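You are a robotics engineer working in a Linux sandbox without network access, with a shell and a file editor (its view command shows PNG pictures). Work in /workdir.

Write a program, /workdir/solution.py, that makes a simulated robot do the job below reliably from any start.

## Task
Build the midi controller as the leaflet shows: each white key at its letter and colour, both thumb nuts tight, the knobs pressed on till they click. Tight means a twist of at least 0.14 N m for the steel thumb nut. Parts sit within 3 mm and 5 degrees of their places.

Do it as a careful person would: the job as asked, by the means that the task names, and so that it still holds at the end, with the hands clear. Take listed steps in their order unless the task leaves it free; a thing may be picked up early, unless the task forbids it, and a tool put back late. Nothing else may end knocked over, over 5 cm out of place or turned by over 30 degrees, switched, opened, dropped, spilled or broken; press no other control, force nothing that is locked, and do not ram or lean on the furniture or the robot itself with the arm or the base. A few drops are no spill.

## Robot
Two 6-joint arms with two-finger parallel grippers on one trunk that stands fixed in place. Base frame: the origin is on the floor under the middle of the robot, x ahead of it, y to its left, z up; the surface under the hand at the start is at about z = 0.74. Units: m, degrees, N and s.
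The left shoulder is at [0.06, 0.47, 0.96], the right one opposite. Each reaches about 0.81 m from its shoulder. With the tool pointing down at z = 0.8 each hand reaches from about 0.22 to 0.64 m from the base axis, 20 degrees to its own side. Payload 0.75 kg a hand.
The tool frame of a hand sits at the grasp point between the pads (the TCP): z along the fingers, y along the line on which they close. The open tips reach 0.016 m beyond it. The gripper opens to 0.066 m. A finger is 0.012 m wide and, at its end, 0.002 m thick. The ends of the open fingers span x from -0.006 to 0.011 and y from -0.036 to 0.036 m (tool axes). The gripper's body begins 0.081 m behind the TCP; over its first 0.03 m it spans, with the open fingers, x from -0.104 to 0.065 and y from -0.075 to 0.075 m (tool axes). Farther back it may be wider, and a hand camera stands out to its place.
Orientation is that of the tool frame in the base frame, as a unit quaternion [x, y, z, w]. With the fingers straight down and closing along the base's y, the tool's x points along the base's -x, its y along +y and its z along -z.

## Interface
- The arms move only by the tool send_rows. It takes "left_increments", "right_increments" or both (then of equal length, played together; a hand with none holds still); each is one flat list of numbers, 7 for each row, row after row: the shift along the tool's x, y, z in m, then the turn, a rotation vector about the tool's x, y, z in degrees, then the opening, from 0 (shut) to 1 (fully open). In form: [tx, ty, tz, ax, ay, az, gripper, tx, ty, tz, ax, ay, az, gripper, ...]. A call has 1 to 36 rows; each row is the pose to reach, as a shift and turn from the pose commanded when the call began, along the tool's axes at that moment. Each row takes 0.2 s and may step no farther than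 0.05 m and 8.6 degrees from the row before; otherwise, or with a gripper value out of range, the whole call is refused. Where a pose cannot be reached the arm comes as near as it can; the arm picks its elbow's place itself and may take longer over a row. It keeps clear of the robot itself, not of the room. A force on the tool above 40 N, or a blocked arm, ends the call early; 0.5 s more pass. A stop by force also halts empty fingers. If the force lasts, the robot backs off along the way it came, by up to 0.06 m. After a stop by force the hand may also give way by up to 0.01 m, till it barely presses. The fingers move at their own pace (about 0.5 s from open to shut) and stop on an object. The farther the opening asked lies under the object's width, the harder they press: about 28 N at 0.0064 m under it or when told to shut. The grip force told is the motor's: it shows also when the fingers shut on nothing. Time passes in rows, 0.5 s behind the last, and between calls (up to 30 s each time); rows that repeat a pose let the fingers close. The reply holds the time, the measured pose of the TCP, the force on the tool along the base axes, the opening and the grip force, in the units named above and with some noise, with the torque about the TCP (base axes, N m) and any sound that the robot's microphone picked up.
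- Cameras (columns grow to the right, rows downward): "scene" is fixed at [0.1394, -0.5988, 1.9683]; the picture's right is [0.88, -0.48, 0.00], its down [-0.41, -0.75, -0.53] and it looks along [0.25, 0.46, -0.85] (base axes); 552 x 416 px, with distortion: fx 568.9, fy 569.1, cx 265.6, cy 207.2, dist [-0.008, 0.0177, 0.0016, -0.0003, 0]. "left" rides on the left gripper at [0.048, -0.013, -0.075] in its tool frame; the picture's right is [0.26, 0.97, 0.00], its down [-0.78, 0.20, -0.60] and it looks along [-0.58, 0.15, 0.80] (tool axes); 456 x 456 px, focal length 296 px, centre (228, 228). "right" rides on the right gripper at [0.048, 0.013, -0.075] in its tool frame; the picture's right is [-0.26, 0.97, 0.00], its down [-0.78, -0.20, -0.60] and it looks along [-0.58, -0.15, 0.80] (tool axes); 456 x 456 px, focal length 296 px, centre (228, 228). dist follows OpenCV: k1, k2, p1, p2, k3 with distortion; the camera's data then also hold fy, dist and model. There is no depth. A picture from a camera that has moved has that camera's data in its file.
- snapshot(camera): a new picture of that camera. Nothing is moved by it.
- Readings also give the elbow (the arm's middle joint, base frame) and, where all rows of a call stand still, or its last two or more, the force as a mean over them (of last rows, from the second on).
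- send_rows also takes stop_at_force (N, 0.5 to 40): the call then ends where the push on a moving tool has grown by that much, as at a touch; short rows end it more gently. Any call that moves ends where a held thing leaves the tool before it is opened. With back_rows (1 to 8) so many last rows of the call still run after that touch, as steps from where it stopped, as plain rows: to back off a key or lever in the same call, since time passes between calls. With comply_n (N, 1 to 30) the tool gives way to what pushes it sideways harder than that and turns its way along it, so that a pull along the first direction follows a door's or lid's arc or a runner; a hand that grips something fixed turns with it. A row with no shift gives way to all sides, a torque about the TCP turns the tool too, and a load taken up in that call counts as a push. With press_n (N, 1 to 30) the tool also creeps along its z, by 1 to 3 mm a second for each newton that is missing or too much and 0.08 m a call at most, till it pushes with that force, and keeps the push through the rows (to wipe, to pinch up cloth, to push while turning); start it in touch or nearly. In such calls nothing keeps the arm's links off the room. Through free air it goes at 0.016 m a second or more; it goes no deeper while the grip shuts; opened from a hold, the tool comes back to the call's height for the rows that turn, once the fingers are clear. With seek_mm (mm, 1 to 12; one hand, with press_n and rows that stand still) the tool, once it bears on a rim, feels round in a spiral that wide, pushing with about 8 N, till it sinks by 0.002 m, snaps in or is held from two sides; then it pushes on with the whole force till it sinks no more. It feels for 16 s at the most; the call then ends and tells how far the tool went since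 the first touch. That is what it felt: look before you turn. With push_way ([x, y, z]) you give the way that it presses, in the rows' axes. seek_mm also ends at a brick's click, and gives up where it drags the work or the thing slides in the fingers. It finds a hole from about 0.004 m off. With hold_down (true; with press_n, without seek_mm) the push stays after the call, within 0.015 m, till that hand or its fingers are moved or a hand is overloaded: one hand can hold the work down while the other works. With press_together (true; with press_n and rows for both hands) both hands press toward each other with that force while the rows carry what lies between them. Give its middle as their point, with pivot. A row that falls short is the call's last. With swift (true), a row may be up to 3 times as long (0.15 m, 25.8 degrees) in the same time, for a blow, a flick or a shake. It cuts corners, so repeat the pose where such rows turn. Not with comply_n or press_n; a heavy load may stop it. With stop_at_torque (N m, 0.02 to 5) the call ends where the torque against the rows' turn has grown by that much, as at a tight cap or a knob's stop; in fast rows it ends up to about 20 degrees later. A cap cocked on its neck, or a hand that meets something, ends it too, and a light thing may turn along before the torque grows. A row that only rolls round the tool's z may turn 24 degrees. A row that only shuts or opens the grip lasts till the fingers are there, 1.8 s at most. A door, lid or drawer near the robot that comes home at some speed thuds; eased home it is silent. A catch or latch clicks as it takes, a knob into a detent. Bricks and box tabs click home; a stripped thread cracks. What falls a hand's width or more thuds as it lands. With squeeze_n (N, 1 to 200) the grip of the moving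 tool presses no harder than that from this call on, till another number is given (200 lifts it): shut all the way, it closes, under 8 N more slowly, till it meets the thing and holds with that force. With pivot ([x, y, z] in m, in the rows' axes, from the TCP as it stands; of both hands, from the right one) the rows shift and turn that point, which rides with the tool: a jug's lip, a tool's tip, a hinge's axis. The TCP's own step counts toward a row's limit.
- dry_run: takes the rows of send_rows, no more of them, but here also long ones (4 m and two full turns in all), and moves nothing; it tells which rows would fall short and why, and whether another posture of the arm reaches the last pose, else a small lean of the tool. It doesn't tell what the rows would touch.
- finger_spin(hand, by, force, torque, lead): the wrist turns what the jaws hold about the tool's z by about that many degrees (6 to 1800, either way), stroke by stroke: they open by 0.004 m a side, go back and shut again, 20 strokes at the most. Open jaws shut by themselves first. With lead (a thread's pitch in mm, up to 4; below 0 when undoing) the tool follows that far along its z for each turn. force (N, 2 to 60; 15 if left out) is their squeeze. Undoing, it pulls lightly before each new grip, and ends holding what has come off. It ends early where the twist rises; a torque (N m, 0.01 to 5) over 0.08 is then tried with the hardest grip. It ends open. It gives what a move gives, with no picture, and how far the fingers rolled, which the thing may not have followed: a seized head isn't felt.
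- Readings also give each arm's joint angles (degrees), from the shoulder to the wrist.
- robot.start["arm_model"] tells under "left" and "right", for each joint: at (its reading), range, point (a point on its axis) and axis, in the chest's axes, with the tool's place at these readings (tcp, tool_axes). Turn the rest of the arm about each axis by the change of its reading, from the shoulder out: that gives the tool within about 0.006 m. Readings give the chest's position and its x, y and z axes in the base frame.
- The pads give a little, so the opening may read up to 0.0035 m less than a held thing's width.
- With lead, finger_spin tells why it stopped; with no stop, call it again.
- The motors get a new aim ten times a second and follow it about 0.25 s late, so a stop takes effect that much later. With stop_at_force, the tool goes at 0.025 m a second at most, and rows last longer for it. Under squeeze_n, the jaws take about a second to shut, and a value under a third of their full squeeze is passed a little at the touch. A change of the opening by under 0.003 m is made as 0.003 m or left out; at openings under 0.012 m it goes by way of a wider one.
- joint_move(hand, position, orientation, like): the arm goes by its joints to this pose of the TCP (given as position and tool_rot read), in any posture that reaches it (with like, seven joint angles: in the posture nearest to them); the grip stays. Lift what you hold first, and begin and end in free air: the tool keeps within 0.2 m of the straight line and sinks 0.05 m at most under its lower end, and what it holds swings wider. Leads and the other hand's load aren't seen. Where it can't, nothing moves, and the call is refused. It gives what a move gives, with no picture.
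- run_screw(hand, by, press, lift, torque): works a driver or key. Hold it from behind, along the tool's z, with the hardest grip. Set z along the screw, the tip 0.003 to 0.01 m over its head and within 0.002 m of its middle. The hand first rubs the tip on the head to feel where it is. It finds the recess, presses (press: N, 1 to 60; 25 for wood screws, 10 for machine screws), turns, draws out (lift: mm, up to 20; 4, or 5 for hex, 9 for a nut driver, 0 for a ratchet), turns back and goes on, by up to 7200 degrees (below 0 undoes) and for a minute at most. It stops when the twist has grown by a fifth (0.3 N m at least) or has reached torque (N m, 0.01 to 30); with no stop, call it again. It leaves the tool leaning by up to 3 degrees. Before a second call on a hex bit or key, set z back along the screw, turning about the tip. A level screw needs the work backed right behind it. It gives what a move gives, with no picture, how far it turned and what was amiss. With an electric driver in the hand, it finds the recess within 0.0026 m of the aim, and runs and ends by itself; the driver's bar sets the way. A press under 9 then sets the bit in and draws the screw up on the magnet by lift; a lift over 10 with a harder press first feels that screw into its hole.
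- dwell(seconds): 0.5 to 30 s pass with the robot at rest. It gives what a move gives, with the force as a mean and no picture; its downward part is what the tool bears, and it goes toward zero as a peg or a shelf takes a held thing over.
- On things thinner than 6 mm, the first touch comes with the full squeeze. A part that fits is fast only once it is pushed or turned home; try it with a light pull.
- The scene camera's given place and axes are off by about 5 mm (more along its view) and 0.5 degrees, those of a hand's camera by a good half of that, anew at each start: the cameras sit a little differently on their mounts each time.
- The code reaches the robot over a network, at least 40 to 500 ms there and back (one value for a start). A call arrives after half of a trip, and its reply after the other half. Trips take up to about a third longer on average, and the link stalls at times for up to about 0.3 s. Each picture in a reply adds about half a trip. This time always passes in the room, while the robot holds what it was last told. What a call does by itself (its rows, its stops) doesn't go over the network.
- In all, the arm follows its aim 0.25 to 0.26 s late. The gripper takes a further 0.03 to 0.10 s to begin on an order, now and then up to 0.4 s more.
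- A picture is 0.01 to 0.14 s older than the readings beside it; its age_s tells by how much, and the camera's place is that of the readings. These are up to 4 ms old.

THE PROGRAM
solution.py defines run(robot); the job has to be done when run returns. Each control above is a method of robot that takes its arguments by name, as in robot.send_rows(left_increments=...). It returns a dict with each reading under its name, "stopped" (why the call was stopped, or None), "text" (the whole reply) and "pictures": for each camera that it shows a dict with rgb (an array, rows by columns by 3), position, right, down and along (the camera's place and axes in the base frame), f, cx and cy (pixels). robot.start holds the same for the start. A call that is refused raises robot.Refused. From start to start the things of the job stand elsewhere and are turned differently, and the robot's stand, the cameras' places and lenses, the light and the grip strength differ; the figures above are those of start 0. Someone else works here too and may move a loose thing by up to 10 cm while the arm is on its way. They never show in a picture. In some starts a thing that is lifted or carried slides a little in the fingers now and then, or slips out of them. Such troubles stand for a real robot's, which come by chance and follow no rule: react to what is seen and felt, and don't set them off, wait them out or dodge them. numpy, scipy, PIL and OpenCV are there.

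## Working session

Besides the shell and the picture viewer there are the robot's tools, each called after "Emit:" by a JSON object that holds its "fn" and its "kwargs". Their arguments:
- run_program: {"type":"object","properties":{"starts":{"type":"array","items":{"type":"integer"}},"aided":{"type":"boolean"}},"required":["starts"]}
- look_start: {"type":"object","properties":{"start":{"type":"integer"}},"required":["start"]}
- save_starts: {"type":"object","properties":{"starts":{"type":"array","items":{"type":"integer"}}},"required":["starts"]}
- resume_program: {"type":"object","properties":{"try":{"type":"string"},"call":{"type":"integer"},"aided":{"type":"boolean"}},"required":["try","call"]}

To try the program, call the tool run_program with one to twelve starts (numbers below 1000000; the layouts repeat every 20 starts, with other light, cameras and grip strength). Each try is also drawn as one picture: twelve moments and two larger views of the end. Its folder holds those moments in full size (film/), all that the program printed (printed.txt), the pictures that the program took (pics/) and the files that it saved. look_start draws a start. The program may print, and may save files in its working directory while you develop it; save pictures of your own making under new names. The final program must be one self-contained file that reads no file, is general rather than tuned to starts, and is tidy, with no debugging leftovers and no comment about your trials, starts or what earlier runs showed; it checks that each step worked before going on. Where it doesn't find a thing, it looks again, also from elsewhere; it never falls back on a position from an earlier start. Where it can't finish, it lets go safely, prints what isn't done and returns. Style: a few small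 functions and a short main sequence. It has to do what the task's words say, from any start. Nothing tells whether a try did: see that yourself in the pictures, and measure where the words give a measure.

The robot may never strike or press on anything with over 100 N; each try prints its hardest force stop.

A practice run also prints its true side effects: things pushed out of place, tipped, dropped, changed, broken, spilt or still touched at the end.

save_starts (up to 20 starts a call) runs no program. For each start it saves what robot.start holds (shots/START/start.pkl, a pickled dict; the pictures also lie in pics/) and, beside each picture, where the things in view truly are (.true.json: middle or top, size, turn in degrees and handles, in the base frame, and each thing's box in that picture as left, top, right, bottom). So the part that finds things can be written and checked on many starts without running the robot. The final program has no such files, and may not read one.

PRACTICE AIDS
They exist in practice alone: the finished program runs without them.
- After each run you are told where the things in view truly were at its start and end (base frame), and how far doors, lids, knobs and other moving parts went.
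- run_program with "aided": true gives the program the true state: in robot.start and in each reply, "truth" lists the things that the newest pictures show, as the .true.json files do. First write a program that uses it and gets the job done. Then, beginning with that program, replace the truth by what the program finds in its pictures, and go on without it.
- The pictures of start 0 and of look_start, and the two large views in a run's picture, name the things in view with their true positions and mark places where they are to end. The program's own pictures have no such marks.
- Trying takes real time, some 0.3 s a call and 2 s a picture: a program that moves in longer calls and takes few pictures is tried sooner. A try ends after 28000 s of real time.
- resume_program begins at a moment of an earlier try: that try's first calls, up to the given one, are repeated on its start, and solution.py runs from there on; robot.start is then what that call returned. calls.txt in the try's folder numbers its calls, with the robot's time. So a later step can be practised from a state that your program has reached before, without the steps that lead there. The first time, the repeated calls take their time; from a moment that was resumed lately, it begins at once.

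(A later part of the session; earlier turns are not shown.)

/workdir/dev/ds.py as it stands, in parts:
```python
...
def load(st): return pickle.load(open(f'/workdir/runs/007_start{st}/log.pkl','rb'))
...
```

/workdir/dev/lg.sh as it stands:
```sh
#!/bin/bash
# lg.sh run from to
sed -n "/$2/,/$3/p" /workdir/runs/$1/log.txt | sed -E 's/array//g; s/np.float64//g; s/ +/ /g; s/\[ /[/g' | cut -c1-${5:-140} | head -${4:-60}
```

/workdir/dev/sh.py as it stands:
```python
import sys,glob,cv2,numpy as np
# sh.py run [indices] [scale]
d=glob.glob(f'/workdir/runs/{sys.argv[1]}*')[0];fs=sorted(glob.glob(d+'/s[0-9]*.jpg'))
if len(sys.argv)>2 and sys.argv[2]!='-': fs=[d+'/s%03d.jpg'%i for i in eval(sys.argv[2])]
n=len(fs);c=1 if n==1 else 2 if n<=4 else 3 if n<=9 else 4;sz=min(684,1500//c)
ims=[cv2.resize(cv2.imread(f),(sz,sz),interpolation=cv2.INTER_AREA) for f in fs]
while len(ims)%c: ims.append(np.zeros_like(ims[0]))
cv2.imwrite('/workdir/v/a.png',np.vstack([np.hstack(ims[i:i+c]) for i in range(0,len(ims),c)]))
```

```bash
cd /workdir; python3 - <<'P'
import cv2,numpy as np
ims=[cv2.imread(f'runs/027_start{r}/s%03d.jpg'%i) for r,i in (('22',18),('22',19),('22',20),('35',28),('35',29),('35',30))]
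ims=[cv2.resize(i,(600,600)) for i in ims]
cv2.imwrite('v/a.png',np.vstack([np.hstack(ims[:3]),np.hstack(ims[3:])]))
P
```

```text
(no output)
```

View /workdir/v/a.png

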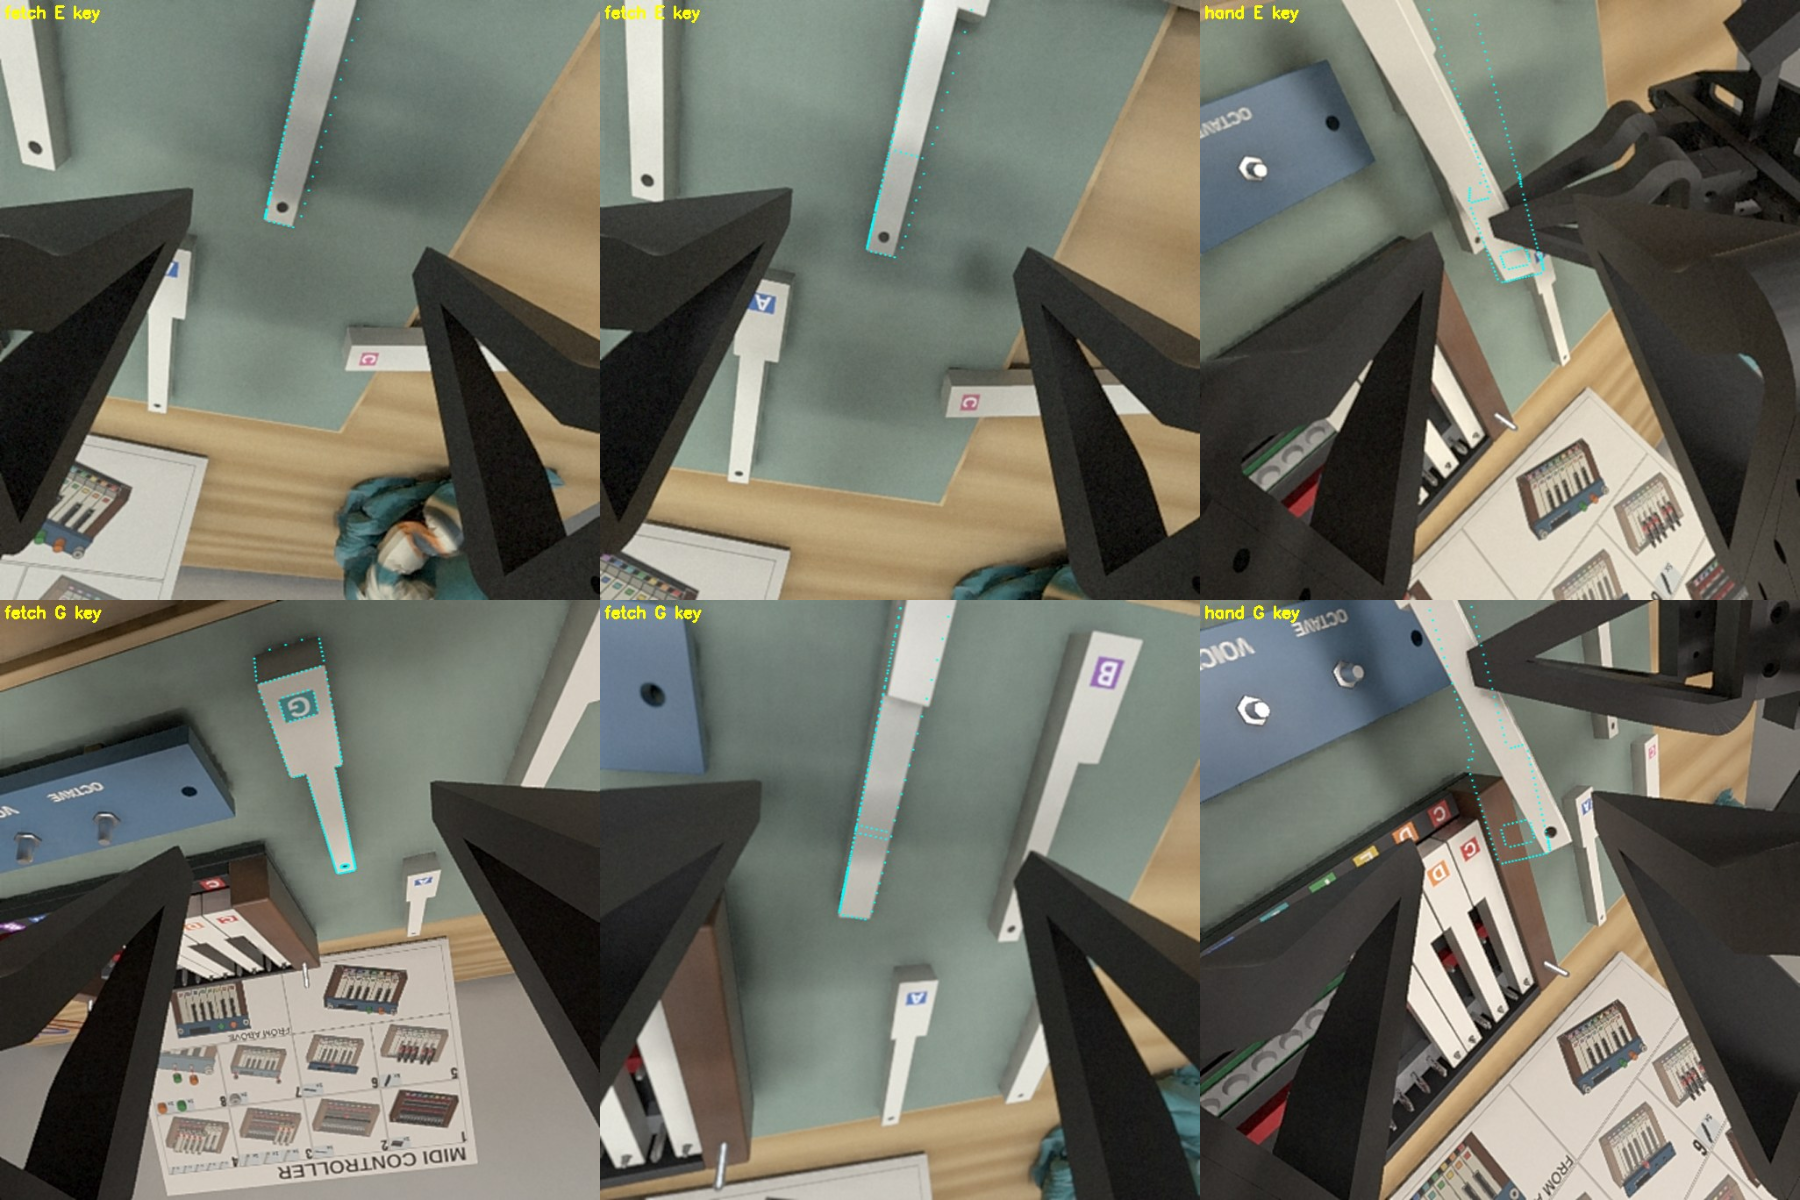

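```bash
cd /workdir; grep -c "left the tool" runs/027_start*/printed.txt; grep -h -B6 "SAID.*left the tool" runs/027_start{21,23,25,26,27,28,38,20,24}/log.txt | cut -c1-150 | head -40; echo; dev/lg.sh 027_start20 "CHECKPOINT high C" "XXXX" 30 170; echo;  dev/lg.sh 027_start24 "CHECKPOINT high C" "XXXX" 50 170
```

```text
runs/027_start20/printed.txt:0
runs/027_start21/printed.txt:1
runs/027_start22/printed.txt:1
runs/027_start23/printed.txt:0
runs/027_start24/printed.txt:0
runs/027_start25/printed.txt:0
runs/027_start26/printed.txt:0
runs/027_start27/printed.txt:0
runs/027_start28/printed.txt:0
runs/027_start33/printed.txt:0
runs/027_start35/printed.txt:1
runs/027_start38/printed.txt:0
CHECKPOINT drawn 155 cpu 69
MOVE contact strip right [20.   0.   1.3] -30 1 seat t 248.1
  part contact strip 0.8 0.8 266 [-0.75 -0.12  0.48  0.39 -0.2  -0.17]
  shot 3 fetch contact strip
settle 2 [-0.38 -0.16 -0.74 -0.38 -0.14 -0.63]
  grip 18.9 [-0.37 -1.18 -1.2   0.31  0.09 -0.1 ]
  SAID 171 ['stopped in row 4 (right hand): the held thing left the tool; the commanded pose is now the measured one']

CHECKPOINT high C key 587 cpu 104
MOVE C# key right [-3. 0. 17.5] 18 1 (([388., -68., 749.]), -45) t 895.8
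 part C# key 0.22 0.88 100 [-0.07 0.73 -0.13 -1.35 -0.29 -0.07]
 shot 59 fetch C# key
MISHAP the C# key is not where it was
 case 0.88 1672 (([-0.19, -0.08, 0.47, 0.16, -0.34, 0.06]), (0.5))
spot C# key 0.82 (([616.46, -309.93, 743.04]), ([-0.17, 0.31, 0.94]))
Traceback (most recent call last):
 File "solution.py", line 1821, in run
 persist(b,p,advance,lambda:p.seated);checkpoint(b,p.name)
 ~~~~~~~^^^^^^^^^^^^^^^^^^^^^^^^^^^^^
 File "solution.py", line 1711, in persist
 due(bench, part)
 ~~~^^^^^^^^^^^^^
 File "solution.py", line 1700, in advance
 carry(bench, part, next_move(bench, part))
 ~~~~~~~~~^^^^^^^^^^^^^
 File "solution.py", line 1673, in next_move
 raise Stuck(f'there is no way to bring the {part.name} to its place')
<run_path>.Stuck: there is no way to bring the C# key to its place

CHECKPOINT end 615 cpu 111

CHECKPOINT high C key 562 cpu 106
MOVE C# key right [-20. 0. 17.5] 24 1 (([404., 20., 749.]), 0) t 890.5
 part C# key 0.23 0.85 109 [0.43 0.12 -0.2 -2.05 0.54 0.05]
 shot 58 fetch C# key
MISHAP the C# key is not where it was
 case 0.86 1645 (([-0.81, -0.77, 0.8 , 0.01, -0.1 , -0.1 ]), (0.6))
spot C# key 0.76 (([622.63, -216.95, 750.82]), ([0.01, 0.01, 1. ]))
MOVE C# key right [-20. 0. 17.5] 12 1 (([388., -108., 749.]), -90) t 924.9
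 part C# key 0.04 0.79 77 [1.66 0.02 -0.09 -1.92 0.36 0.21]
 shot 59 fetch C# key
MISHAP the C# key is not where it was
 case 0.86 1632 (([-0.22, -0.11, -0.16, 0.03, -0. , 0.01]), (0.5))
spot C# key 0.83 (([623.48, -216.77, 750.88]), ([0.04, 0.02, 1. ]))
MOVE C# key right [-36. 0. 17.5] 30 1 (([420., 100., 749.]), 45) t 959.0
 part C# key 0.6 0.82 104 [0.54 -0.13 0.02 -1.87 0.28 -0.08]
 shot 60 fetch C# key
settle 1 [-0.18 0.36 -0.27 -0.2 0.35 -0.29]
 grip 9.9 [-1.35 0.18 1.22 -0.17 -0.08 -0.11]
 held 0.69 52 [-0.72 -0.1 0.06 0.03 -0.45 -0.12] w 9.9
settle 0 [0.35 -2.11 -1.94 0.39 -2.07 -1.86]
 part C# key 0.22 0.81 105 [0.86 -2.32 0.67 -2.07 0.26 -0.48]
 shot 61 down C# key
MISHAP the C# key is not where it was put
 case 0.86 1619 (([0.18, 0.06, 0.19, -0. , -0. , 0.01]), (0.7))
spot C# key 0.46 (([328.13, 67.72, 725.35]), ([0.17, -0. , 0.99]))
MOVE C# key left [-20. 0. 17.5] 24 1 seat t 1022.8
 part C# key 0.46 0.46 83 [-7.91 -0.9 -0.48 -3.89 -0.02 -0.39]
 shot 62 fetch C# key
settle 1 [0.27 -0.42 0.57 0.25 -0.4 0.51]
 grip 0.0 [0.93 -0.36 1.18 0.25 0.27 0.18]
MISHAP the fingers missed
 case 0.86 1656 (([0.1 , -0.11, -0.06, -0.03, 0.02, -0. ]), (0.6))
spot C# key 0.65 (([423.19, 98.79, 747.32]), ([0. , -0.02, 1. ]))
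MOVE C# key left [-20. 0. 17.5] 24 1 seat t 1079.4
 part C# key 0.12 0.92 108 [-0.09 0.68 -0.13 0.92 -0.27 -0.21]
 shot 63 fetch C# key
MISHAP the C# key is not where it was
 case 0.86 1642 (([-0.32, -0.08, 0.01, 0.03, -0. , -0.03]), (0.6))
spot C# key 0.45 (([331.84, -16.97, 739.41]), ([0.19, 0.02, 0.98]))
spot control rail 0.74 (([418.93, -499.7 , 739.03]), ([-0.02, -0.01, 1. ]))
spot C# key 0.49 (([623.81, -175.3 , 747.65]), ([-0., 0., 1.]))
spot D# key 0.41 (([278.75, 590.7 , 744.37]), ([0.02, -0.36, 0.93]))
spot F# key 0.41 (([278.75, 590.7 , 744.37]), ([0.02, -0.36, 0.93]))
spot G# key 0.41 (([278.75, 590.7 , 744.37]), ([0.02, -0.36, 0.93]))
spot A# key 0.41 (([278.75, 590.7 , 744.37]), ([0.02, -0.36, 0.93]))
spot left thumb nut 1.04 (([433.62, -184.42, 748.38]), ([0., 0., 1.]))
spot right thumb nut 0.94 (([462.2 , -231.46, 748.56]), ([0.04, 0.01, 1. ]))
spot orange knob 1.15 (([403.33, -284.2 , 747.83]), ([0.01, -0. , 1. ]))
spot green knob 1.06 (([562.84, -334.52, 748.16]), ([-0.04, -0. , 1. ]))
MOVE C# key right [-20. 0. 17.5] 18 1 (([404., -156., 749.]), -90) t 1229.2
```

```bash
cd /workdir; dev/lg.sh 027_start28 "CHECKPOINT high C" "XXXX" 90 150 | grep -v "sink\|shot"
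```

```text
CHECKPOINT high C key 516 cpu 101
MOVE C# key right [-36. 0. 17.5] 36 1 seat t 896.2
 part C# key 0.85 0.85 126 [-0.15 1.63 0.98 4.2 -0.51 -0.41]
settle 0 [0.19 -0.16 -0.2 0.08 -0.15 -0.3 ]
 grip 9.7 [-0.71 0.76 0.36 -0.09 -0.12 0.25]
 held 0.83 56 [-0.34 0.01 -1.26 0.11 1.29 -0.07] w 9.7
 case 0.9 457 (([0.05, -0.05, 0.41, -0.32, -0.15, 0.06]), (0.7))
 miss [-2.67 1.65 20.82 -2.69 1.38 19.95]
settle 4 [-0.08 -0.25 -0.84 -0.08 -0.16 -0.61]
 held 0.82 52 [0.07 -0.03 -0.8 0.01 1.19 -0.05] w 9.7
 case 0.88 340 (([0.17, -0.05, -0.38, -0.01, 0.02, -0.02]), (0.3))
 miss [0.83 -0.44 -1.19 0.85 -0.21 -0.97]
settle 1 [0.38 -0.21 0.13 0.39 -0.12 -0.23]
 held 0.76 53 [4.66 0.21 -0.3 -0.2 0.15 0.19] w 9.7
 end [4.3 -0.04 6.17 4.33 0.39 6.89] drop 0.9999726830459394
 held 0.77 54 [-0.18 0.21 0.08 0.07 0.45 -0.06] w 9.7
 case 0.9 440 (([0.14, -0.17, 0.17, 0.08, -0.06, -0.05]), (0.5))
 miss [-0.62 -3.54 16.3 -0.61 -3.47 16.27]
settle 3 [0.16 -0.38 0.23 0.17 -0.25 0.03]
 held 0.76 51 [-0.14 0.13 0.08 0.21 0.3 -0.12] w 9.7
 case 0.64 235 (([0.06, 0.2 , -0.68, 0.12, 0.08, -0.24]), (-0.2))
 miss [0.1 -0.42 0.04 0.07 -0.76 -0.12]
settle 5 [-0.29 0.73 0.75 -0.3 0.52 0.48]
 held 0.76 54 [-1.22 0. -0.01 0.32 -0.72 -0.16] w 9.7
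 end [3.02 3.16 18.48 2.99 2.75 17.79] drop 2.999975775579969
 held 0.79 51 [-1.26 0.07 0.18 0.29 -0.83 -0.2 ] w 9.7
 case 0.74 372 (([-0.08, -0.17, 0.14, -0. , 0.04, 0.07]), (-0.1))
 miss [0.6 -0.66 18.75 0.6 -0.6 19.21]
settle 1 [0.48 -0.33 -0.38 0.48 -0.28 -0.32]
 held 0.65 47 [-1.55 0.12 -0.41 0.3 -0.25 -0.19] w 9.7
 case 0.75 279 (([0.02, 0.13, 0.01, 0.09, -0.08, -0.1 ]), (-0.1))
 miss [0.55 -0.69 0.3 0.55 -0.71 -0.27]
settle 1 [-0.05 0.23 -0.01 -0.07 -0.05 0.15]
 held 0.73 50 [-1.17 0.22 -0.54 -0.25 -0.24 0.11] w 9.7
 end [-0.79 -0.63 3.7 -0.73 0.06 3.66] drop 1.9999928550777213
 case 0.89 766 (([0.1 , -0.29, -0.68, 0.37, -0.17, 0.31]), (-0.7))
 seated False 0.56 89 [-0.12 -0.03 3.94 -0.05 0.04 0.93]
 case 0.85 724 (([0.08, 0.46, 0.06, -0.31, -0.16, -0.11]), (-0.7))
 seated False 0.46 60 [-0.19 0.41 0.98 -0.18 0.65 2.21]
 lies [(0.75), (0.61)] [0.37 0.48 8.43 -1.18 -8.5 -0.39]
MOVE C# key left [-36. 0. 17.5] 30 1 seat t 855.5
 part C# key 0.05 0.79 81 [0.55 0.54 -0.07 -0.29 -0.03 -0.6 ]
MISHAP the C# key is not where it was
 case 0.93 1614 (([-0.05, -0.46, 0.59, -0.24, 0.16, 0.04]), (-0.1))
spot C# key 0.0 None
spot control rail 0.82 (([304.56, -16.06, 747.45]), ([-0.29, 0.01, 0.96]))
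spot C# key 0.87 (([554.48, -199.03, 748.58]), ([0., 0., 1.]))
spot D# key 0.86 (([552.33, -281.62, 749.25]), ([-0.01, 0.04, 1. ]))
spot F# key 0.85 (([550.49, -321.56, 750.96]), ([0.01, -0.03, 1. ]))
spot G# key 0.62 (([619.08, -468.2 , 740.61]), ([-0.01, 0.02, 1. ]))
spot A# key 0.54 (([399.21, -700.23, 744.11]), ([0.05, 0.58, 0.82]))
spot left thumb nut 1.11 (([362.75, -251.08, 748.64]), ([0.02, -0. , 1. ]))
spot right thumb nut 0.86 (([290.37, -218.94, 747.75]), ([-0.99, -0.09, 0.07]))
spot orange knob 1.06 (([291.55, -288.76, 738.86]), ([0.02, 0.01, 1. ]))
spot green knob 0.94 (([388.39, -411.85, 749.11]), ([0.1 , 0.99, -0.07]))
MOVE C# key right [-36. 0. 17.5] 36 1 seat t 1114.8
 part C# key 0.93 0.93 121 [0.76 0.82 0.04 -0.21 0.06 -0.42]
settle 2 [0.7 0.24 0.78 0.68 0.24 0.67]
 grip 9.7 [-0.56 0.42 1.19 0.02 0.02 -0.2 ]
 held 0.9 59 [-0.16 0.08 0.6 0.32 -0.13 -0.08] w 9.7
 case 0.79 354 (([-0.02, 0.34, 0.12, 0.14, 0.22, 0.01]), (0.0))
 miss [-4.63 -2.46 11.46 -4.65 -2.72 12.25]
settle 8 [0.33 0.15 2.11 0.32 0.06 2.12]
 held 0.86 54 [-0.04 0.09 0.58 0.01 -0.08 -0.03] w 9.7
 case 0.82 309 (([0.12, 0.06, 0.21, -0. , 0.03, -0.08]), (0.2))
 miss [0.57 0.09 2.4 0.56 -0.04 2. ]
settle 9 [0.35 0.31 2.31 0.35 0.35 1.97]
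```

```bash
cd /workdir; for d in runs/01[0-9]* runs/02*; do if [ -f $d/log.txt ]; then echo "$d grips $(grep -c '  grip ' $d/log.txt) slips $(grep -c 'SAID.*left the tool' $d/log.txt) $(grep -c 'no longer' $d/log.txt) $(awk '/  grip /{n++} /SAID.*left the tool/{printf "@%d ",n}' $d/log.txt)"; fi; done; head -c 1500 runs/027_start22/calls.txt; grep -n "" runs/027_start22/calls.txt | sed -n 212,226p | cut -c1-150
```

```text
runs/018_start2 grips 0 slips 0 0 
runs/019_start0 grips 4 slips 0 0 
runs/019_start1 grips 4 slips 0 0 
runs/019_start2 grips 2 slips 0 0 
runs/020_start2 grips 2 slips 0 0 
runs/021_start1 grips 3 slips 0 0 
runs/022_start2 grips 0 slips 0 0 
runs/023_start2 grips 0 slips 0 0 
runs/024_start0 grips 1 slips 0 0 
runs/024_start1 grips 8 slips 1 0 @2 
runs/024_start11 grips 5 slips 4 0 @4 @4 @5 @5 
runs/024_start2 grips 16 slips 0 0 
runs/024_start3 grips 6 slips 3 0 @3 @4 @4 
runs/024_start5 grips 16 slips 1 0 @15 
runs/024_start7 grips 15 slips 0 0 
runs/025_start3 grips 13 slips 0 0 
runs/026_start3 grips 2 slips 0 0 
runs/027_start20 grips 14 slips 0 0 
runs/027_start21 grips 5 slips 1 0 @3 
runs/027_start22 grips 14 slips 1 0 @4 
runs/027_start23 grips 18 slips 0 0 
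runs/027_start24 grips 15 slips 0 0 
runs/027_start25 grips 13 slips 0 0 
runs/027_start26 grips 13 slips 0 0 
runs/027_start27 grips 27 slips 0 0 
runs/027_start28 grips 20 slips 0 0 
runs/027_start33 grips 0 slips 0 0 
runs/027_start35 grips 17 slips 1 0 @7 
runs/027_start38 grips 3 slips 0 0 
1 1.1 s send_rows
2 2.0 s joint_move
3 6.0 s send_rows
4 6.9 s send_rows
5 7.9 s joint_move
6 11.0 s send_rows
7 11.2 s snapshot
8 16.6 s send_rows
9 16.8 s snapshot
10 21.2 s send_rows
11 22.5 s send_rows
12 22.8 s snapshot
13 26.8 s send_rows
14 27.0 s snapshot
15 31.4 s send_rows
16 31.6 s snapshot
17 36.0 s send_rows
18 38.7 s send_rows
19 39.0 s snapshot
20 43.4 s send_rows
21 44.6 s send_rows
22 44.8 s snapshot
23 49.1 s send_rows
24 50.3 s send_rows
25 50.5 s snapshot
26 53.1 s send_rows
27 53.3 s snapshot
28 57.8 s send_rows
29 61.8 s send_rows
30 65.1 s send_rows
31 65.3 s snapshot
32 68.2 s send_rows
33 68.4 s snapshot
34 72.3 s send_rows
35 72.5 s snapshot
36 75.6 s send_rows
37 75.8 s snapshot
38 78.7 s send_rows
39 78.9 s snapshot
40 81.3 s send_rows
41 81.6 s snapshot
42 85.2 s send_rows
43 85.5 s snapshot
44 88.9 s send_rows
45 89.1 s snapshot
46 92.0 s send_rows
47 96.0 s send_rows
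48 98.3 s send_rows
49 98.5 s snapshot
50 103.5 s send_rows
51 103.7 s snapshot
52 107.4 s send_rows
53 107.6 s snapshot
54 112.0 s send_rows
55 112.3 s snapshot
56 116.8 s send_rows
57 117.8 s send_rows
58 118.0 s snapshot
59 122.6 s send_rows
60 124.1 s send_rows
61 124.3 s snapshot
62 128.8 s send_rows
63 130.7 s send_rows
64 130.9 s snapshot
65 135.0 s send_rows
66 135.2 s snapshot
67 139.6 s send_rows
68 139.8 s snapshot
69 144.2 s send_rows
70 144.4 s snapshot
71 148.6 s send_rows
72 148.8 s snapshot
73 153.4 s send_rows
74 153.6 s snapshot
75 157.7 s send_rows
76 157.9 s snap212:212 399.0 s send_rows
213:213 399.3 s snapshot
214:214 400.4 s joint_move
215:215 401.4 s joint_move
216:216 402.4 s joint_move
217:217 403.4 s joint_move
218:218 404.4 s joint_move
219:219 405.4 s joint_move
220:220 406.3 s joint_move
221:221 407.3 s joint_move
222:222 408.7 s joint_move
223:223 410.3 s send_rows
224:224 411.4 s send_rows
225:225 412.4 s joint_move
226:226 416.4 s send_rows
```

```bash
cd /workdir; for r in 024_start11 024_start3 024_start5 024_start1; do echo == $r; grep -B4 -A3 "SAID.*left the tool" runs/$r/log.txt | sed -E 's/array//g; s/np.float64//g; s/ +/ /g' | cut -c1-160 | head -36; done
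```

```text
== 024_start11
 case 0.78 131 [ 0.17 1.19 -0.02 -0.01 0.02 -0.03]
 nut 0.9 [ 0.27 -0.19 0.78]
 shot 28 turn 11
 at [ 0.2 -0.51 9.73]
 SAID 451 ['stopped in row 6 (left hand): the held thing left the tool; the commanded pose is now the measured one']
MISHAP stopped in row 6 (left hand): the held thing left the tool; the commanded pose is now the measured one
spot left thumb nut 0.58 (([714.76, 222.89, 750.65]), ([ 0.22, -0.97, -0.05]))
STROKE left 19 [-0. -0. -1.] [ 33.16 55.9 45.09 -1.01 78.89 151.29] [ 33.16 55.9 45.09 -1.01 78.89 -28.71]
 case 0.2 62 [-1.22 1.1 -1.11 0. -0.11 -2.84]
 case 0.8 237 [ 6.32 0.37 -0.05 -0.12 0.1 -3.37]
 at [-1.03 -0.35 5.96]
 SAID 466 ['stopped in row 6 (left hand): the held thing left the tool; the commanded pose is now the measured one']
MISHAP stopped in row 6 (left hand): the held thing left the tool; the commanded pose is now the measured one
STUCK the left thumb nut would not go in
CHECKPOINT stuck left thumb nut 466 cpu 70
--
 case 0.62 160 [ 0.46 -0.47 -0.05 0.01 0.04 0.16]
 nut 0.67 [ 0.01 -0.43 0.07]
 shot 43 turn 19
 at [ 1.44 -0.76 6.89]
 SAID 691 ['stopped in row 6 (right hand): the held thing left the tool; the commanded pose is now the measured one']
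MISHAP stopped in row 6 (right hand): the held thing left the tool; the commanded pose is now the measured one
spot right thumb nut 0.69 (([766.4 , -63.05, 740.3 ]), ([0.01, 0.03, 1. ]))
STROKE right 11 [-0.42 0. -0.91] [ 33.83 59.99 40.45 22.09 64.97 -64.84] [ 47.22 61.25 37.92 -23. 67.14 61.51]
 case 0.75 480 [ 5.58 0.33 0.43 -0.18 0.14 2.49]
 at [ 0.6 0.21 14.24]
 SAID 705 ['stopped in row 6 (right hand): the held thing left the tool; the commanded pose is now the measured one']
MISHAP stopped in row 6 (right hand): the held thing left the tool; the commanded pose is now the measured one
STUCK the right thumb nut would not go in
CHECKPOINT stuck right thumb nut 705 cpu 80
== 024_start3
 part left thumb nut 0.64 0.64 47 [-0.03 1.49 0.13 -0.08 0.28 -0. ]
 shot 6 fetch left thumb nut
settle 0 [-0.73 -0.21 -0.68 -0.67 -0.29 -0.71]
 grip 19.6 [ 0.14 1.27 -0.51 -0.03 0.12 0.08]
 SAID 161 ['stopped in row 5 (right hand): the held thing left the tool; the commanded pose is now the measured one']
MISHAP stopped in row 5 (right hand): the held thing left the tool; the commanded pose is now the measured one
spot left thumb nut 0.84 (([ 717.81, -183.1 , 748.08]), ([-0.24, 0.97, 0.09]))
STUCK there is no way to bring the left thumb nut to its place
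--
 shot 17 turn 11
 at [1.04 0.35 8.6 ]
 stroke 12 15.5 [[0.09, 0.07, 0.13, 0.46, 0.26, -0.08], [-0.46, -0.66, -0.42, -1.12, -0.78, -0.33]] [ 1.26 -4.86 9.02] [-4. -3.2 3.8]
 at [ 0.41 -0.64 9.86]
 SAID 363 ['stopped in row 6 (right hand): the held thing left the tool; the commanded pose is now the measured one']
MISHAP stopped in row 6 (right hand): the held thing left the tool; the commanded pose is now the measured one
spot right thumb nut 0.78 (([ 712.28, -187.37, 751.32]), ([-0.13, -0.99, -0.01]))
STROKE right 19 [ 0. -0. -1.] [ 29.42 51.14 54.17 3.33 77.01 -157.61] [29.42 51.14 54.17 3.33 77.01 22.39]
 case 0.78 352 [ 3.36 -3.71 0.41 -0.08 -0.21 0.54]
 at [1.21 0.04 8.37]
 SAID 382 ['stopped in row 6 (right hand): the held thing left the tool; the commanded pose is now the measured one']
MISHAP stopped in row 6 (right hand): the held thing left the tool; the commanded pose is now the measured one
STUCK the right thumb nut would not go in
CHECKPOINT stuck right thumb nut 382 cpu 74
== 024_start5
 part F# key 0.46 0.6 83 [-0.4 -0.07 0. -1.24 -0.05 1.68]
 shot 71 fetch F# key
settle 0 [1.07 0.47 0.21 1.07 0.51 0.2 ]
 grip 10.0 [ 0.26 1.22 0.86 0.11 0.06 -0.07]
 SAID 622 ['stopped in row 5 (left hand): the held thing left the tool; the commanded pose is now the measured one']
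MISHAP stopped in row 5 (left hand): the held thing left the tool; the commanded pose is now the measured one
spot F# key 0.73 (([366.83, 41.65, 750.18]), ([-0.08, 0.02, 1. ]))
MOVE F# key left (-3, 0, 17.5) 12 1 None t 888.5
== 024_start1
 part contact strip 0.86 0.86 263 [-0.95 -0.12 0.67 0.37 -0.03 -0.11]
 shot 1 fetch contact strip
settle 0 [-0.5 -0.62 -1.13 -0.5 -0.72 -1.11]
 grip 18.8 [ 0.1 -0.42 -0.55 -0.04 0.16 -0.5 ]
 SAID 145 ['stopped in row 11 (right hand): the held thing left the tool; the commanded pose is now the measured one']
MISHAP stopped in row 11 (right hand): the held thing left the tool; the commanded pose is now the measured one
spot contact strip 0.4 (([487.01, -92.14, 757.75]), ([-0., 0., -1.]))
spot control rail 0.79 (([373.56, 38.6 , 757.34]), ([0., 0., 1.]))
```

```bash
cd /workdir; dev/lg.sh 027_start21 "CHECKPOINT drawn" "XXXX" 70 170; dev/lg.sh 027_start38 "CHECKPOINT drawn" "XXXX" 50 170
```

```text
CHECKPOINT drawn 155 cpu 69
MOVE contact strip right [20. 0. 1.3] -30 1 seat t 248.1
 part contact strip 0.8 0.8 266 [-0.75 -0.12 0.48 0.39 -0.2 -0.17]
 shot 3 fetch contact strip
settle 2 [-0.38 -0.16 -0.74 -0.38 -0.14 -0.63]
 grip 18.9 [-0.37 -1.18 -1.2 0.31 0.09 -0.1 ]
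 SAID 171 ['stopped in row 4 (right hand): the held thing left the tool; the commanded pose is now the measured one']
MISHAP stopped in row 4 (right hand): the held thing left the tool; the commanded pose is now the measured one
 case 0.87 644 (([-0.07, -0.35, -0.11, 0.01, -0.01, 0.01]), (-0.1))
spot contact strip 0.8 (([459.27, -211.58, 755.39]), ([-0.04, -0. , 1. ]))
MOVE contact strip right [20. 0. 1.3] -30 1 seat t 331.5
 part contact strip 0.81 0.81 249 [-0.83 0.27 0.94 0.41 0.25 -0.04]
 shot 4 fetch contact strip
settle 1 [0.91 -0.06 0.2 0.91 -0.08 0.21]
 grip 18.9 [0.3 1.76 -0.88 -0.13 -0.1 0.11]
 held 0.77 166 [-0.59 -0.12 -0.77 0.34 -0.31 0.24] w 18.9
 case 0.93 260 (([0.2 , -0.15, 0.57, 0.11, 0.09, -0.15]), (0.4))
 miss [-1.78 -1.94 18.2 -1.75 -2.03 18.61]
 shot 5 hover contact strip
settle 4 [0.52 -0.03 0.28 0.16 -0.08 0.44]
 held 0.74 150 [-0.88 -0.13 -0.42 0.17 0.36 0.16] w 18.9
 case 0.94 241 (([0.08, 0.48, -0.48, 0.02, 0. , 0. ]), (-0.0))
 miss [0.07 0.14 -1.08 0.14 -0.19 0.52]
 shot 6 hover contact strip
 sink [-0.47 0.34 -1.75 -0.27 0.08 -0.45] [-5.2 -4.1 2.4]
 sink [-1.31 0.63 -0.46 -0.83 0.49 0.64] [-5.5 -6.1 1.3]
 sink [-0.49 1.05 -0.68 -0.61 0.95 0.18] [-6.1 -6.3 1.4]
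 sink [-1.05 0.45 -0.6 -0.38 0.44 0.24] [-6.2 -6.2 2.8]
 sink [-0.96 0.28 0.11 -0.85 0.29 0.73] [-7.6 -6.8 2.8]
 held 0.7 142 [-0.37 -0.01 -1.17 0.09 0.46 0.18] w 18.9
 end [-1.56 -0.59 0.18 -1.1 -0.56 1.15] drop 4.999995007251233
 shot 7 end contact strip
 case 0.87 440 (([-0.21, -0.08, 0.09, -0.08, -0.03, 0.08]), (0.1))
 seated True 0.74 178 [-0.11 0.65 -1.21 -0.11 0.65 -1.84]
 shot 8 in contact strip
CHECKPOINT contact strip 222 cpu 76
MOVE C key left [-35. 0. 9.5] 0 1 seat t 322.9
 part C key 0.96 0.96 107 [0.17 -0.01 0.63 -0.09 -0.14 -0.17]
 shot 9 fetch C key
settle 0 [-0.51 -0.29 -0.11 -0.52 -0.29 -0.12]
 grip 21.4 [0.06 -0.01 0.8 0.06 0.13 -0.11]
 held 0.63 64 [0.03 -0.07 -0.57 0.04 0.98 -0.06] w 21.4
 case 0.59 251 (([-0.45, -1.26, -0.51, -0.02, 0.05, -0.14]), (-0.5))
 miss [-0.31 -0.08 22.7 -0.33 0.2 21.13]
 shot 10 hover C key
settle 2 [-0.01 -0.29 0.26 -0.04 -0.03 0.23]
 held 0.64 66 [0.01 -0.05 -0.51 0.04 1.09 -0.02] w 21.4
 case 0.45 160 (([-0.11, -0.12, -0.08, -0.08, -0.01, -0.03]), (-0.5))
 miss [0.69 -0.02 0.12 0.68 0.06 -0.17]
 shot 11 hover C key
 sink [0.19 0.86 -0.69 0.2 0.8 -0.71] [1.2 -1.5 2.3]
 sink [-0. 1. -0.58 0. 0.93 -0.6 ] [0.5 -1.2 3.2]
 held 0.67 68 [0. 0.01 -0.44 0.01 1. -0.02] w 21.4
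 end [0.42 0.92 -1.35 0.44 0.76 -1.23] drop 12.999969591032709
 shot 12 end C key
 case 0.69 453 (([-0.38, 2.92, 0.58, -0.02, 0.07, 0.2 ]), (0.0))
 seated False 0.92 101 [-0.05 -0.1 2.27 0.19 -1.63 7.02]
 shot 13 in C key
 case 0.71 552 (([0.24, 0.01, -0. , 0.03, -0.05, 0.02]), (0.0))
 seated False 0.97 166 [-0.44 0.15 0.26 -0.06 -1.59 6.8 ]
 shot 14 in C key
 lies [(0.97), (0.97)] [-0.13 -2.19 5.33 -2.69 3.83 1.69]
Traceback (most recent call last):
 File "solution.py", line 1821, in run
 persist(b,p,advance,lambda:p.seated);checkpoint(b,p.name)
 ~~~~~~~^^^^^^^^^^^^^^^^^^^^^^^^^^^^^
 File "solution.py", line 1711, in persist
 due(bench, part)
 ~~~^^^^^^^^^^^^^
 File "solution.py", line 1700, in advance
CHECKPOINT drawn 136 cpu 73
MOVE contact strip right [0. 0. 1.3] -12 1 seat t 273.9
 part contact strip 0.76 0.76 238 [-0.41 -0.06 0.35 0.2 -0.24 0.02]
 shot 3 fetch contact strip
settle 0 [0.21 -0.44 -0.1 0.21 -0.54 -0.07]
 grip 18.9 [0.19 0.4 0.74 -0.05 0.04 0.17]
 held 0.65 155 [-0.53 -0.09 0.38 0.02 -0.11 -0.09] w 18.9
 case 0.94 255 (([-0.24, -0.06, 0.12, 0.04, 0.15, -0.04]), (0.3))
 miss [-1.54 0.61 20.19 -0.96 0.53 20.36]
 shot 4 hover contact strip
settle 3 [-0.05 -0.23 0.05 -0.2 -0.23 0.1 ]
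 held 0.64 150 [0.17 0.01 -0.26 -0.06 -0.15 -0.06] w 18.9
 case 0.93 225 (([-0.08, -0.04, -0.01, 0.02, -0.05, 0.03]), (0.3))
 miss [-0.35 -1.18 0.49 -0.63 -1.15 0.47]
 shot 5 hover contact strip
settle 2 [0.15 -0.48 0.02 -0.28 -0.44 0. ]
 sink [0.73 -0.58 -0.5 0.75 -0.64 -0.25] [0.3 0.5 2.4]
 sink [-0.32 -1.02 -1.5 -0.37 -1.01 -1.59] [-6.5 -6.1 1.1]
 sink [-0.08 -0.71 -0.83 -0.35 -0.66 -1.12] [-6.8 -6.6 1.6]
 sink [-0.67 -0.41 -0.29 -0.46 -0.41 -0.59] [-7.1 -6. 1.4]
 sink [-1.16 0.51 0.47 -1.37 0.53 0.01] [-5.7 -6.7 2. ]
 held 0.62 132 [-0.72 -0.11 0.61 -0.04 -0.23 -0.08] w 18.9
 end [-1.51 1.29 -0.08 -1.56 1.3 -0.72] drop 4.999996903463444
 shot 6 end contact strip
 case 0.82 386 (([0.18, -0.07, -0.31, -0.12, 0. , -0.05]), (-0.0))
 seated False 0.62 159 [-0.42 -2.75 0.34 -0.44 -2.86 -1.89]
 shot 7 in contact strip
 case 0.91 503 (([0.1 , -0.14, 0.07, 0.05, -0.03, 0.04]), (0.1))
 seated False 0.39 144 [0.2 -0.2 1.52 0.2 -0.02 2.55]
 shot 8 in contact strip
 lies [(0.68), (0.68)] [0.41 -3.92 1.36 -10.8 -0.11 -0.16]
Traceback (most recent call last):
 File "solution.py", line 1821, in run
 persist(b,p,advance,lambda:p.seated);checkpoint(b,p.name)
 ~~~~~~~^^^^^^^^^^^^^^^^^^^^^^^^^^^^^
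 File "solution.py", line 1711, in persist
 due(bench, part)
 ~~~^^^^^^^^^^^^^
 File "solution.py", line 1700, in advance
 carry(bench, part, next_move(bench, part))
 ~~~~~~~~~^^^^^^^^^^^^^
 File "solution.py", line 1673, in next_move
 raise Stuck(f'there is no way to bring the {part.name} to its place')
<run_path>.Stuck: there is no way to bring the contact strip to its place

CHECKPOINT end 178 cpu 79
```

```bash
cd /workdir; python3 dev/sh.py 027_start21 "[10,11,12,13]"
```

```text
(no output)
```

View /workdir/v/a.png

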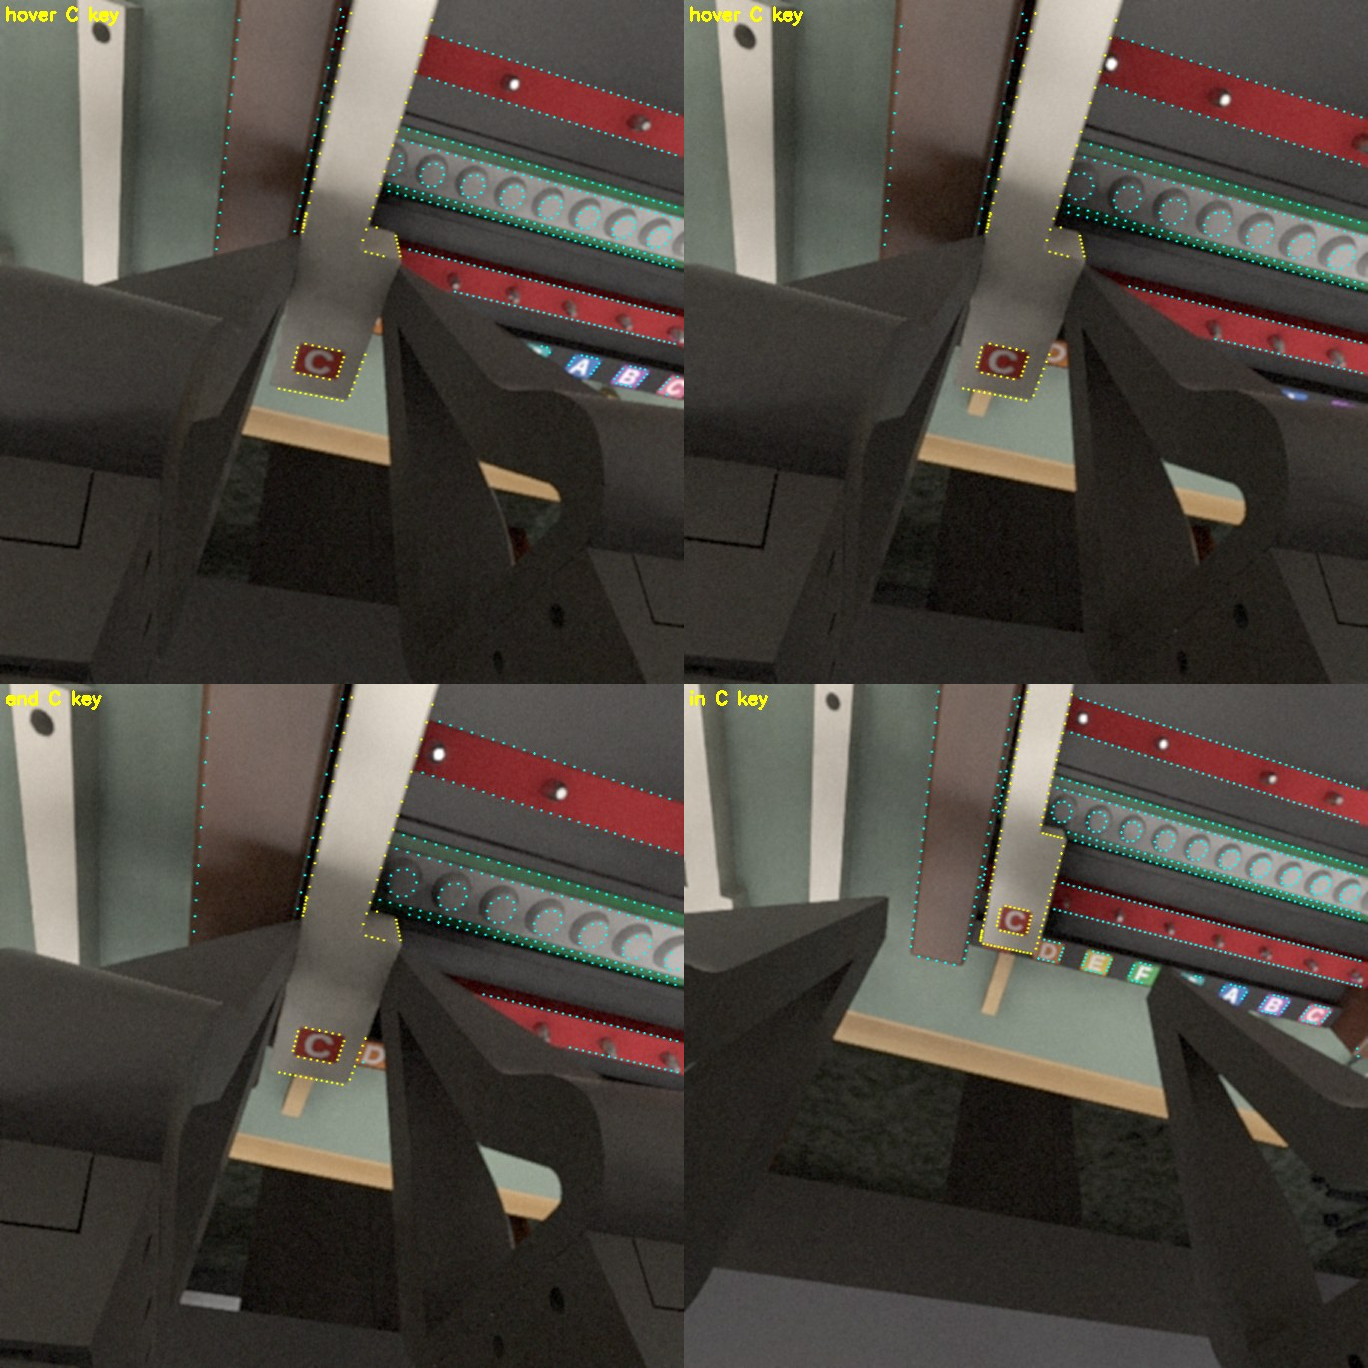

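```bash
cd /workdir; grep -n "MOVE\|MISHAP\|spot control\|CHECKPOINT\|SAID" runs/027_start28/log.txt | sed -E 's/array//g; s/np.float64//g; s/ +/ /g' | cut -c1-170 | awk 'NR<8 || NR>22'; python3 - <<'P'
import pickle,glob
last=None
for f in sorted(glob.glob('/workdir/runs/027_start28/v*.pkl')):
    d=pickle.load(open(f,'rb'))
    for t in d['truth'] or []:
        if 'rail' in t['name']:
            s=(t['centre'],t['yaw'],t['tilt'])
            if s!=last: print(f[-8:],d['tag'],s)
            last=s
P
```

```text
27:spot control rail 0.77 (([306.96, -16.16, 748.63]), ([-0.33, 0. , 0.94]))
46:CHECKPOINT survey 100 cpu 63
59:CHECKPOINT drawn 124 cpu 63
60:MOVE contact strip right [0. 0. 1.3] -12 1 seat t 270.3
85:CHECKPOINT contact strip 157 cpu 65
86:MOVE C key left [-48. 0. 9.5] 18 1 seat t 100.3
108:CHECKPOINT C key 200 cpu 68
283:MOVE high C key right [-48. 0. 9.5] 24 1 seat t 798.1
305:CHECKPOINT high C key 516 cpu 101
306:MOVE C# key right [-36. 0. 17.5] 36 1 seat t 896.2
363:MOVE C# key left [-36. 0. 17.5] 30 1 seat t 855.5
366:MISHAP the C# key is not where it was
369:spot control rail 0.82 (([304.56, -16.06, 747.45]), ([-0.29, 0.01, 0.96]))
379:MOVE C# key right [-36. 0. 17.5] 36 1 seat t 1114.8
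444:MISHAP the C# key does not go down
449:MOVE C# key left [-36. 0. 17.5] 30 1 seat t 1080.8
508: SAID 1061 ['heard: thud']
515:MISHAP the C# key does not go down
520:MOVE C# key left [-36. 0. 17.5] 30 1 seat t 1627.1
585:MISHAP the C# key does not go down
590:MOVE C# key left [-36. 0. 17.5] 30 1 seat t 1860.0
654:MISHAP the C# key does not go down
659:MISHAP the C# key is not where it was put
662:spot control rail 0.0 None
672:MOVE C# key right [-36. 0. 17.5] 36 1 seat t 2087.7
737:MISHAP the C# key does not go down
742:MOVE C# key right [-36. 0. 17.5] 30 1 seat t 2380.7
807:MISHAP the C# key does not go down
816:CHECKPOINT end 1874 cpu 178
v001.pkl fetch contact strip ([0.309, -0.044, 0.759], 89.0, 20)
v004.pkl end contact strip ([0.309, -0.044, 0.759], 90.0, 20)
v025.pkl in F key ([0.308, -0.044, 0.759], 90.0, 20)
v054.pkl hover C# key ([0.308, -0.044, 0.758], 90.0, 20)
v059.pkl end C# key ([0.308, -0.044, 0.758], 90.0, 19)
v060.pkl hover C# key ([0.307, -0.044, 0.758], 90.0, 19)
v069.pkl end C# key ([0.306, -0.044, 0.758], 90.0, 18)
v071.pkl hover C# key ([0.305, -0.044, 0.758], 90.0, 17)
v072.pkl end C# key ([0.304, -0.044, 0.757], 90.0, 16)
v073.pkl hover C# key ([0.304, -0.044, 0.757], 90.0, 17)
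v074.pkl hover C# key ([0.303, -0.044, 0.757], 90.0, 16)
v075.pkl end C# key ([0.302, -0.044, 0.757], 90.0, 16)
v076.pkl hover C# key ([0.302, -0.044, 0.757], 90.0, 17)
v077.pkl hover C# key ([0.3, -0.044, 0.756], 90.0, 16)
v078.pkl end C# key ([0.3, -0.044, 0.756], 90.0, 17)
v081.pkl hover C# key ([0.3, -0.044, 0.756], 90.0, 16)
v082.pkl hover C# key ([0.299, -0.044, 0.756], 90.0, 16)
v083.pkl end C# key ([0.297, -0.044, 0.755], 90.0, 16)
v085.pkl hover C# key ([0.296, -0.044, 0.755], 90.0, 16)
v086.pkl end C# key ([0.295, -0.044, 0.755], 90.0, 16)
v088.pkl hover C# key ([0.294, -0.044, 0.754], 90.0, 16)
v089.pkl end C# key ([0.293, -0.044, 0.754], 90.0, 16)
v091.pkl hover C# key ([0.292, -0.044, 0.754], 91.0, 16)
v092.pkl end C# key ([0.261, -0.04, 0.011], 98.0, 0)
```

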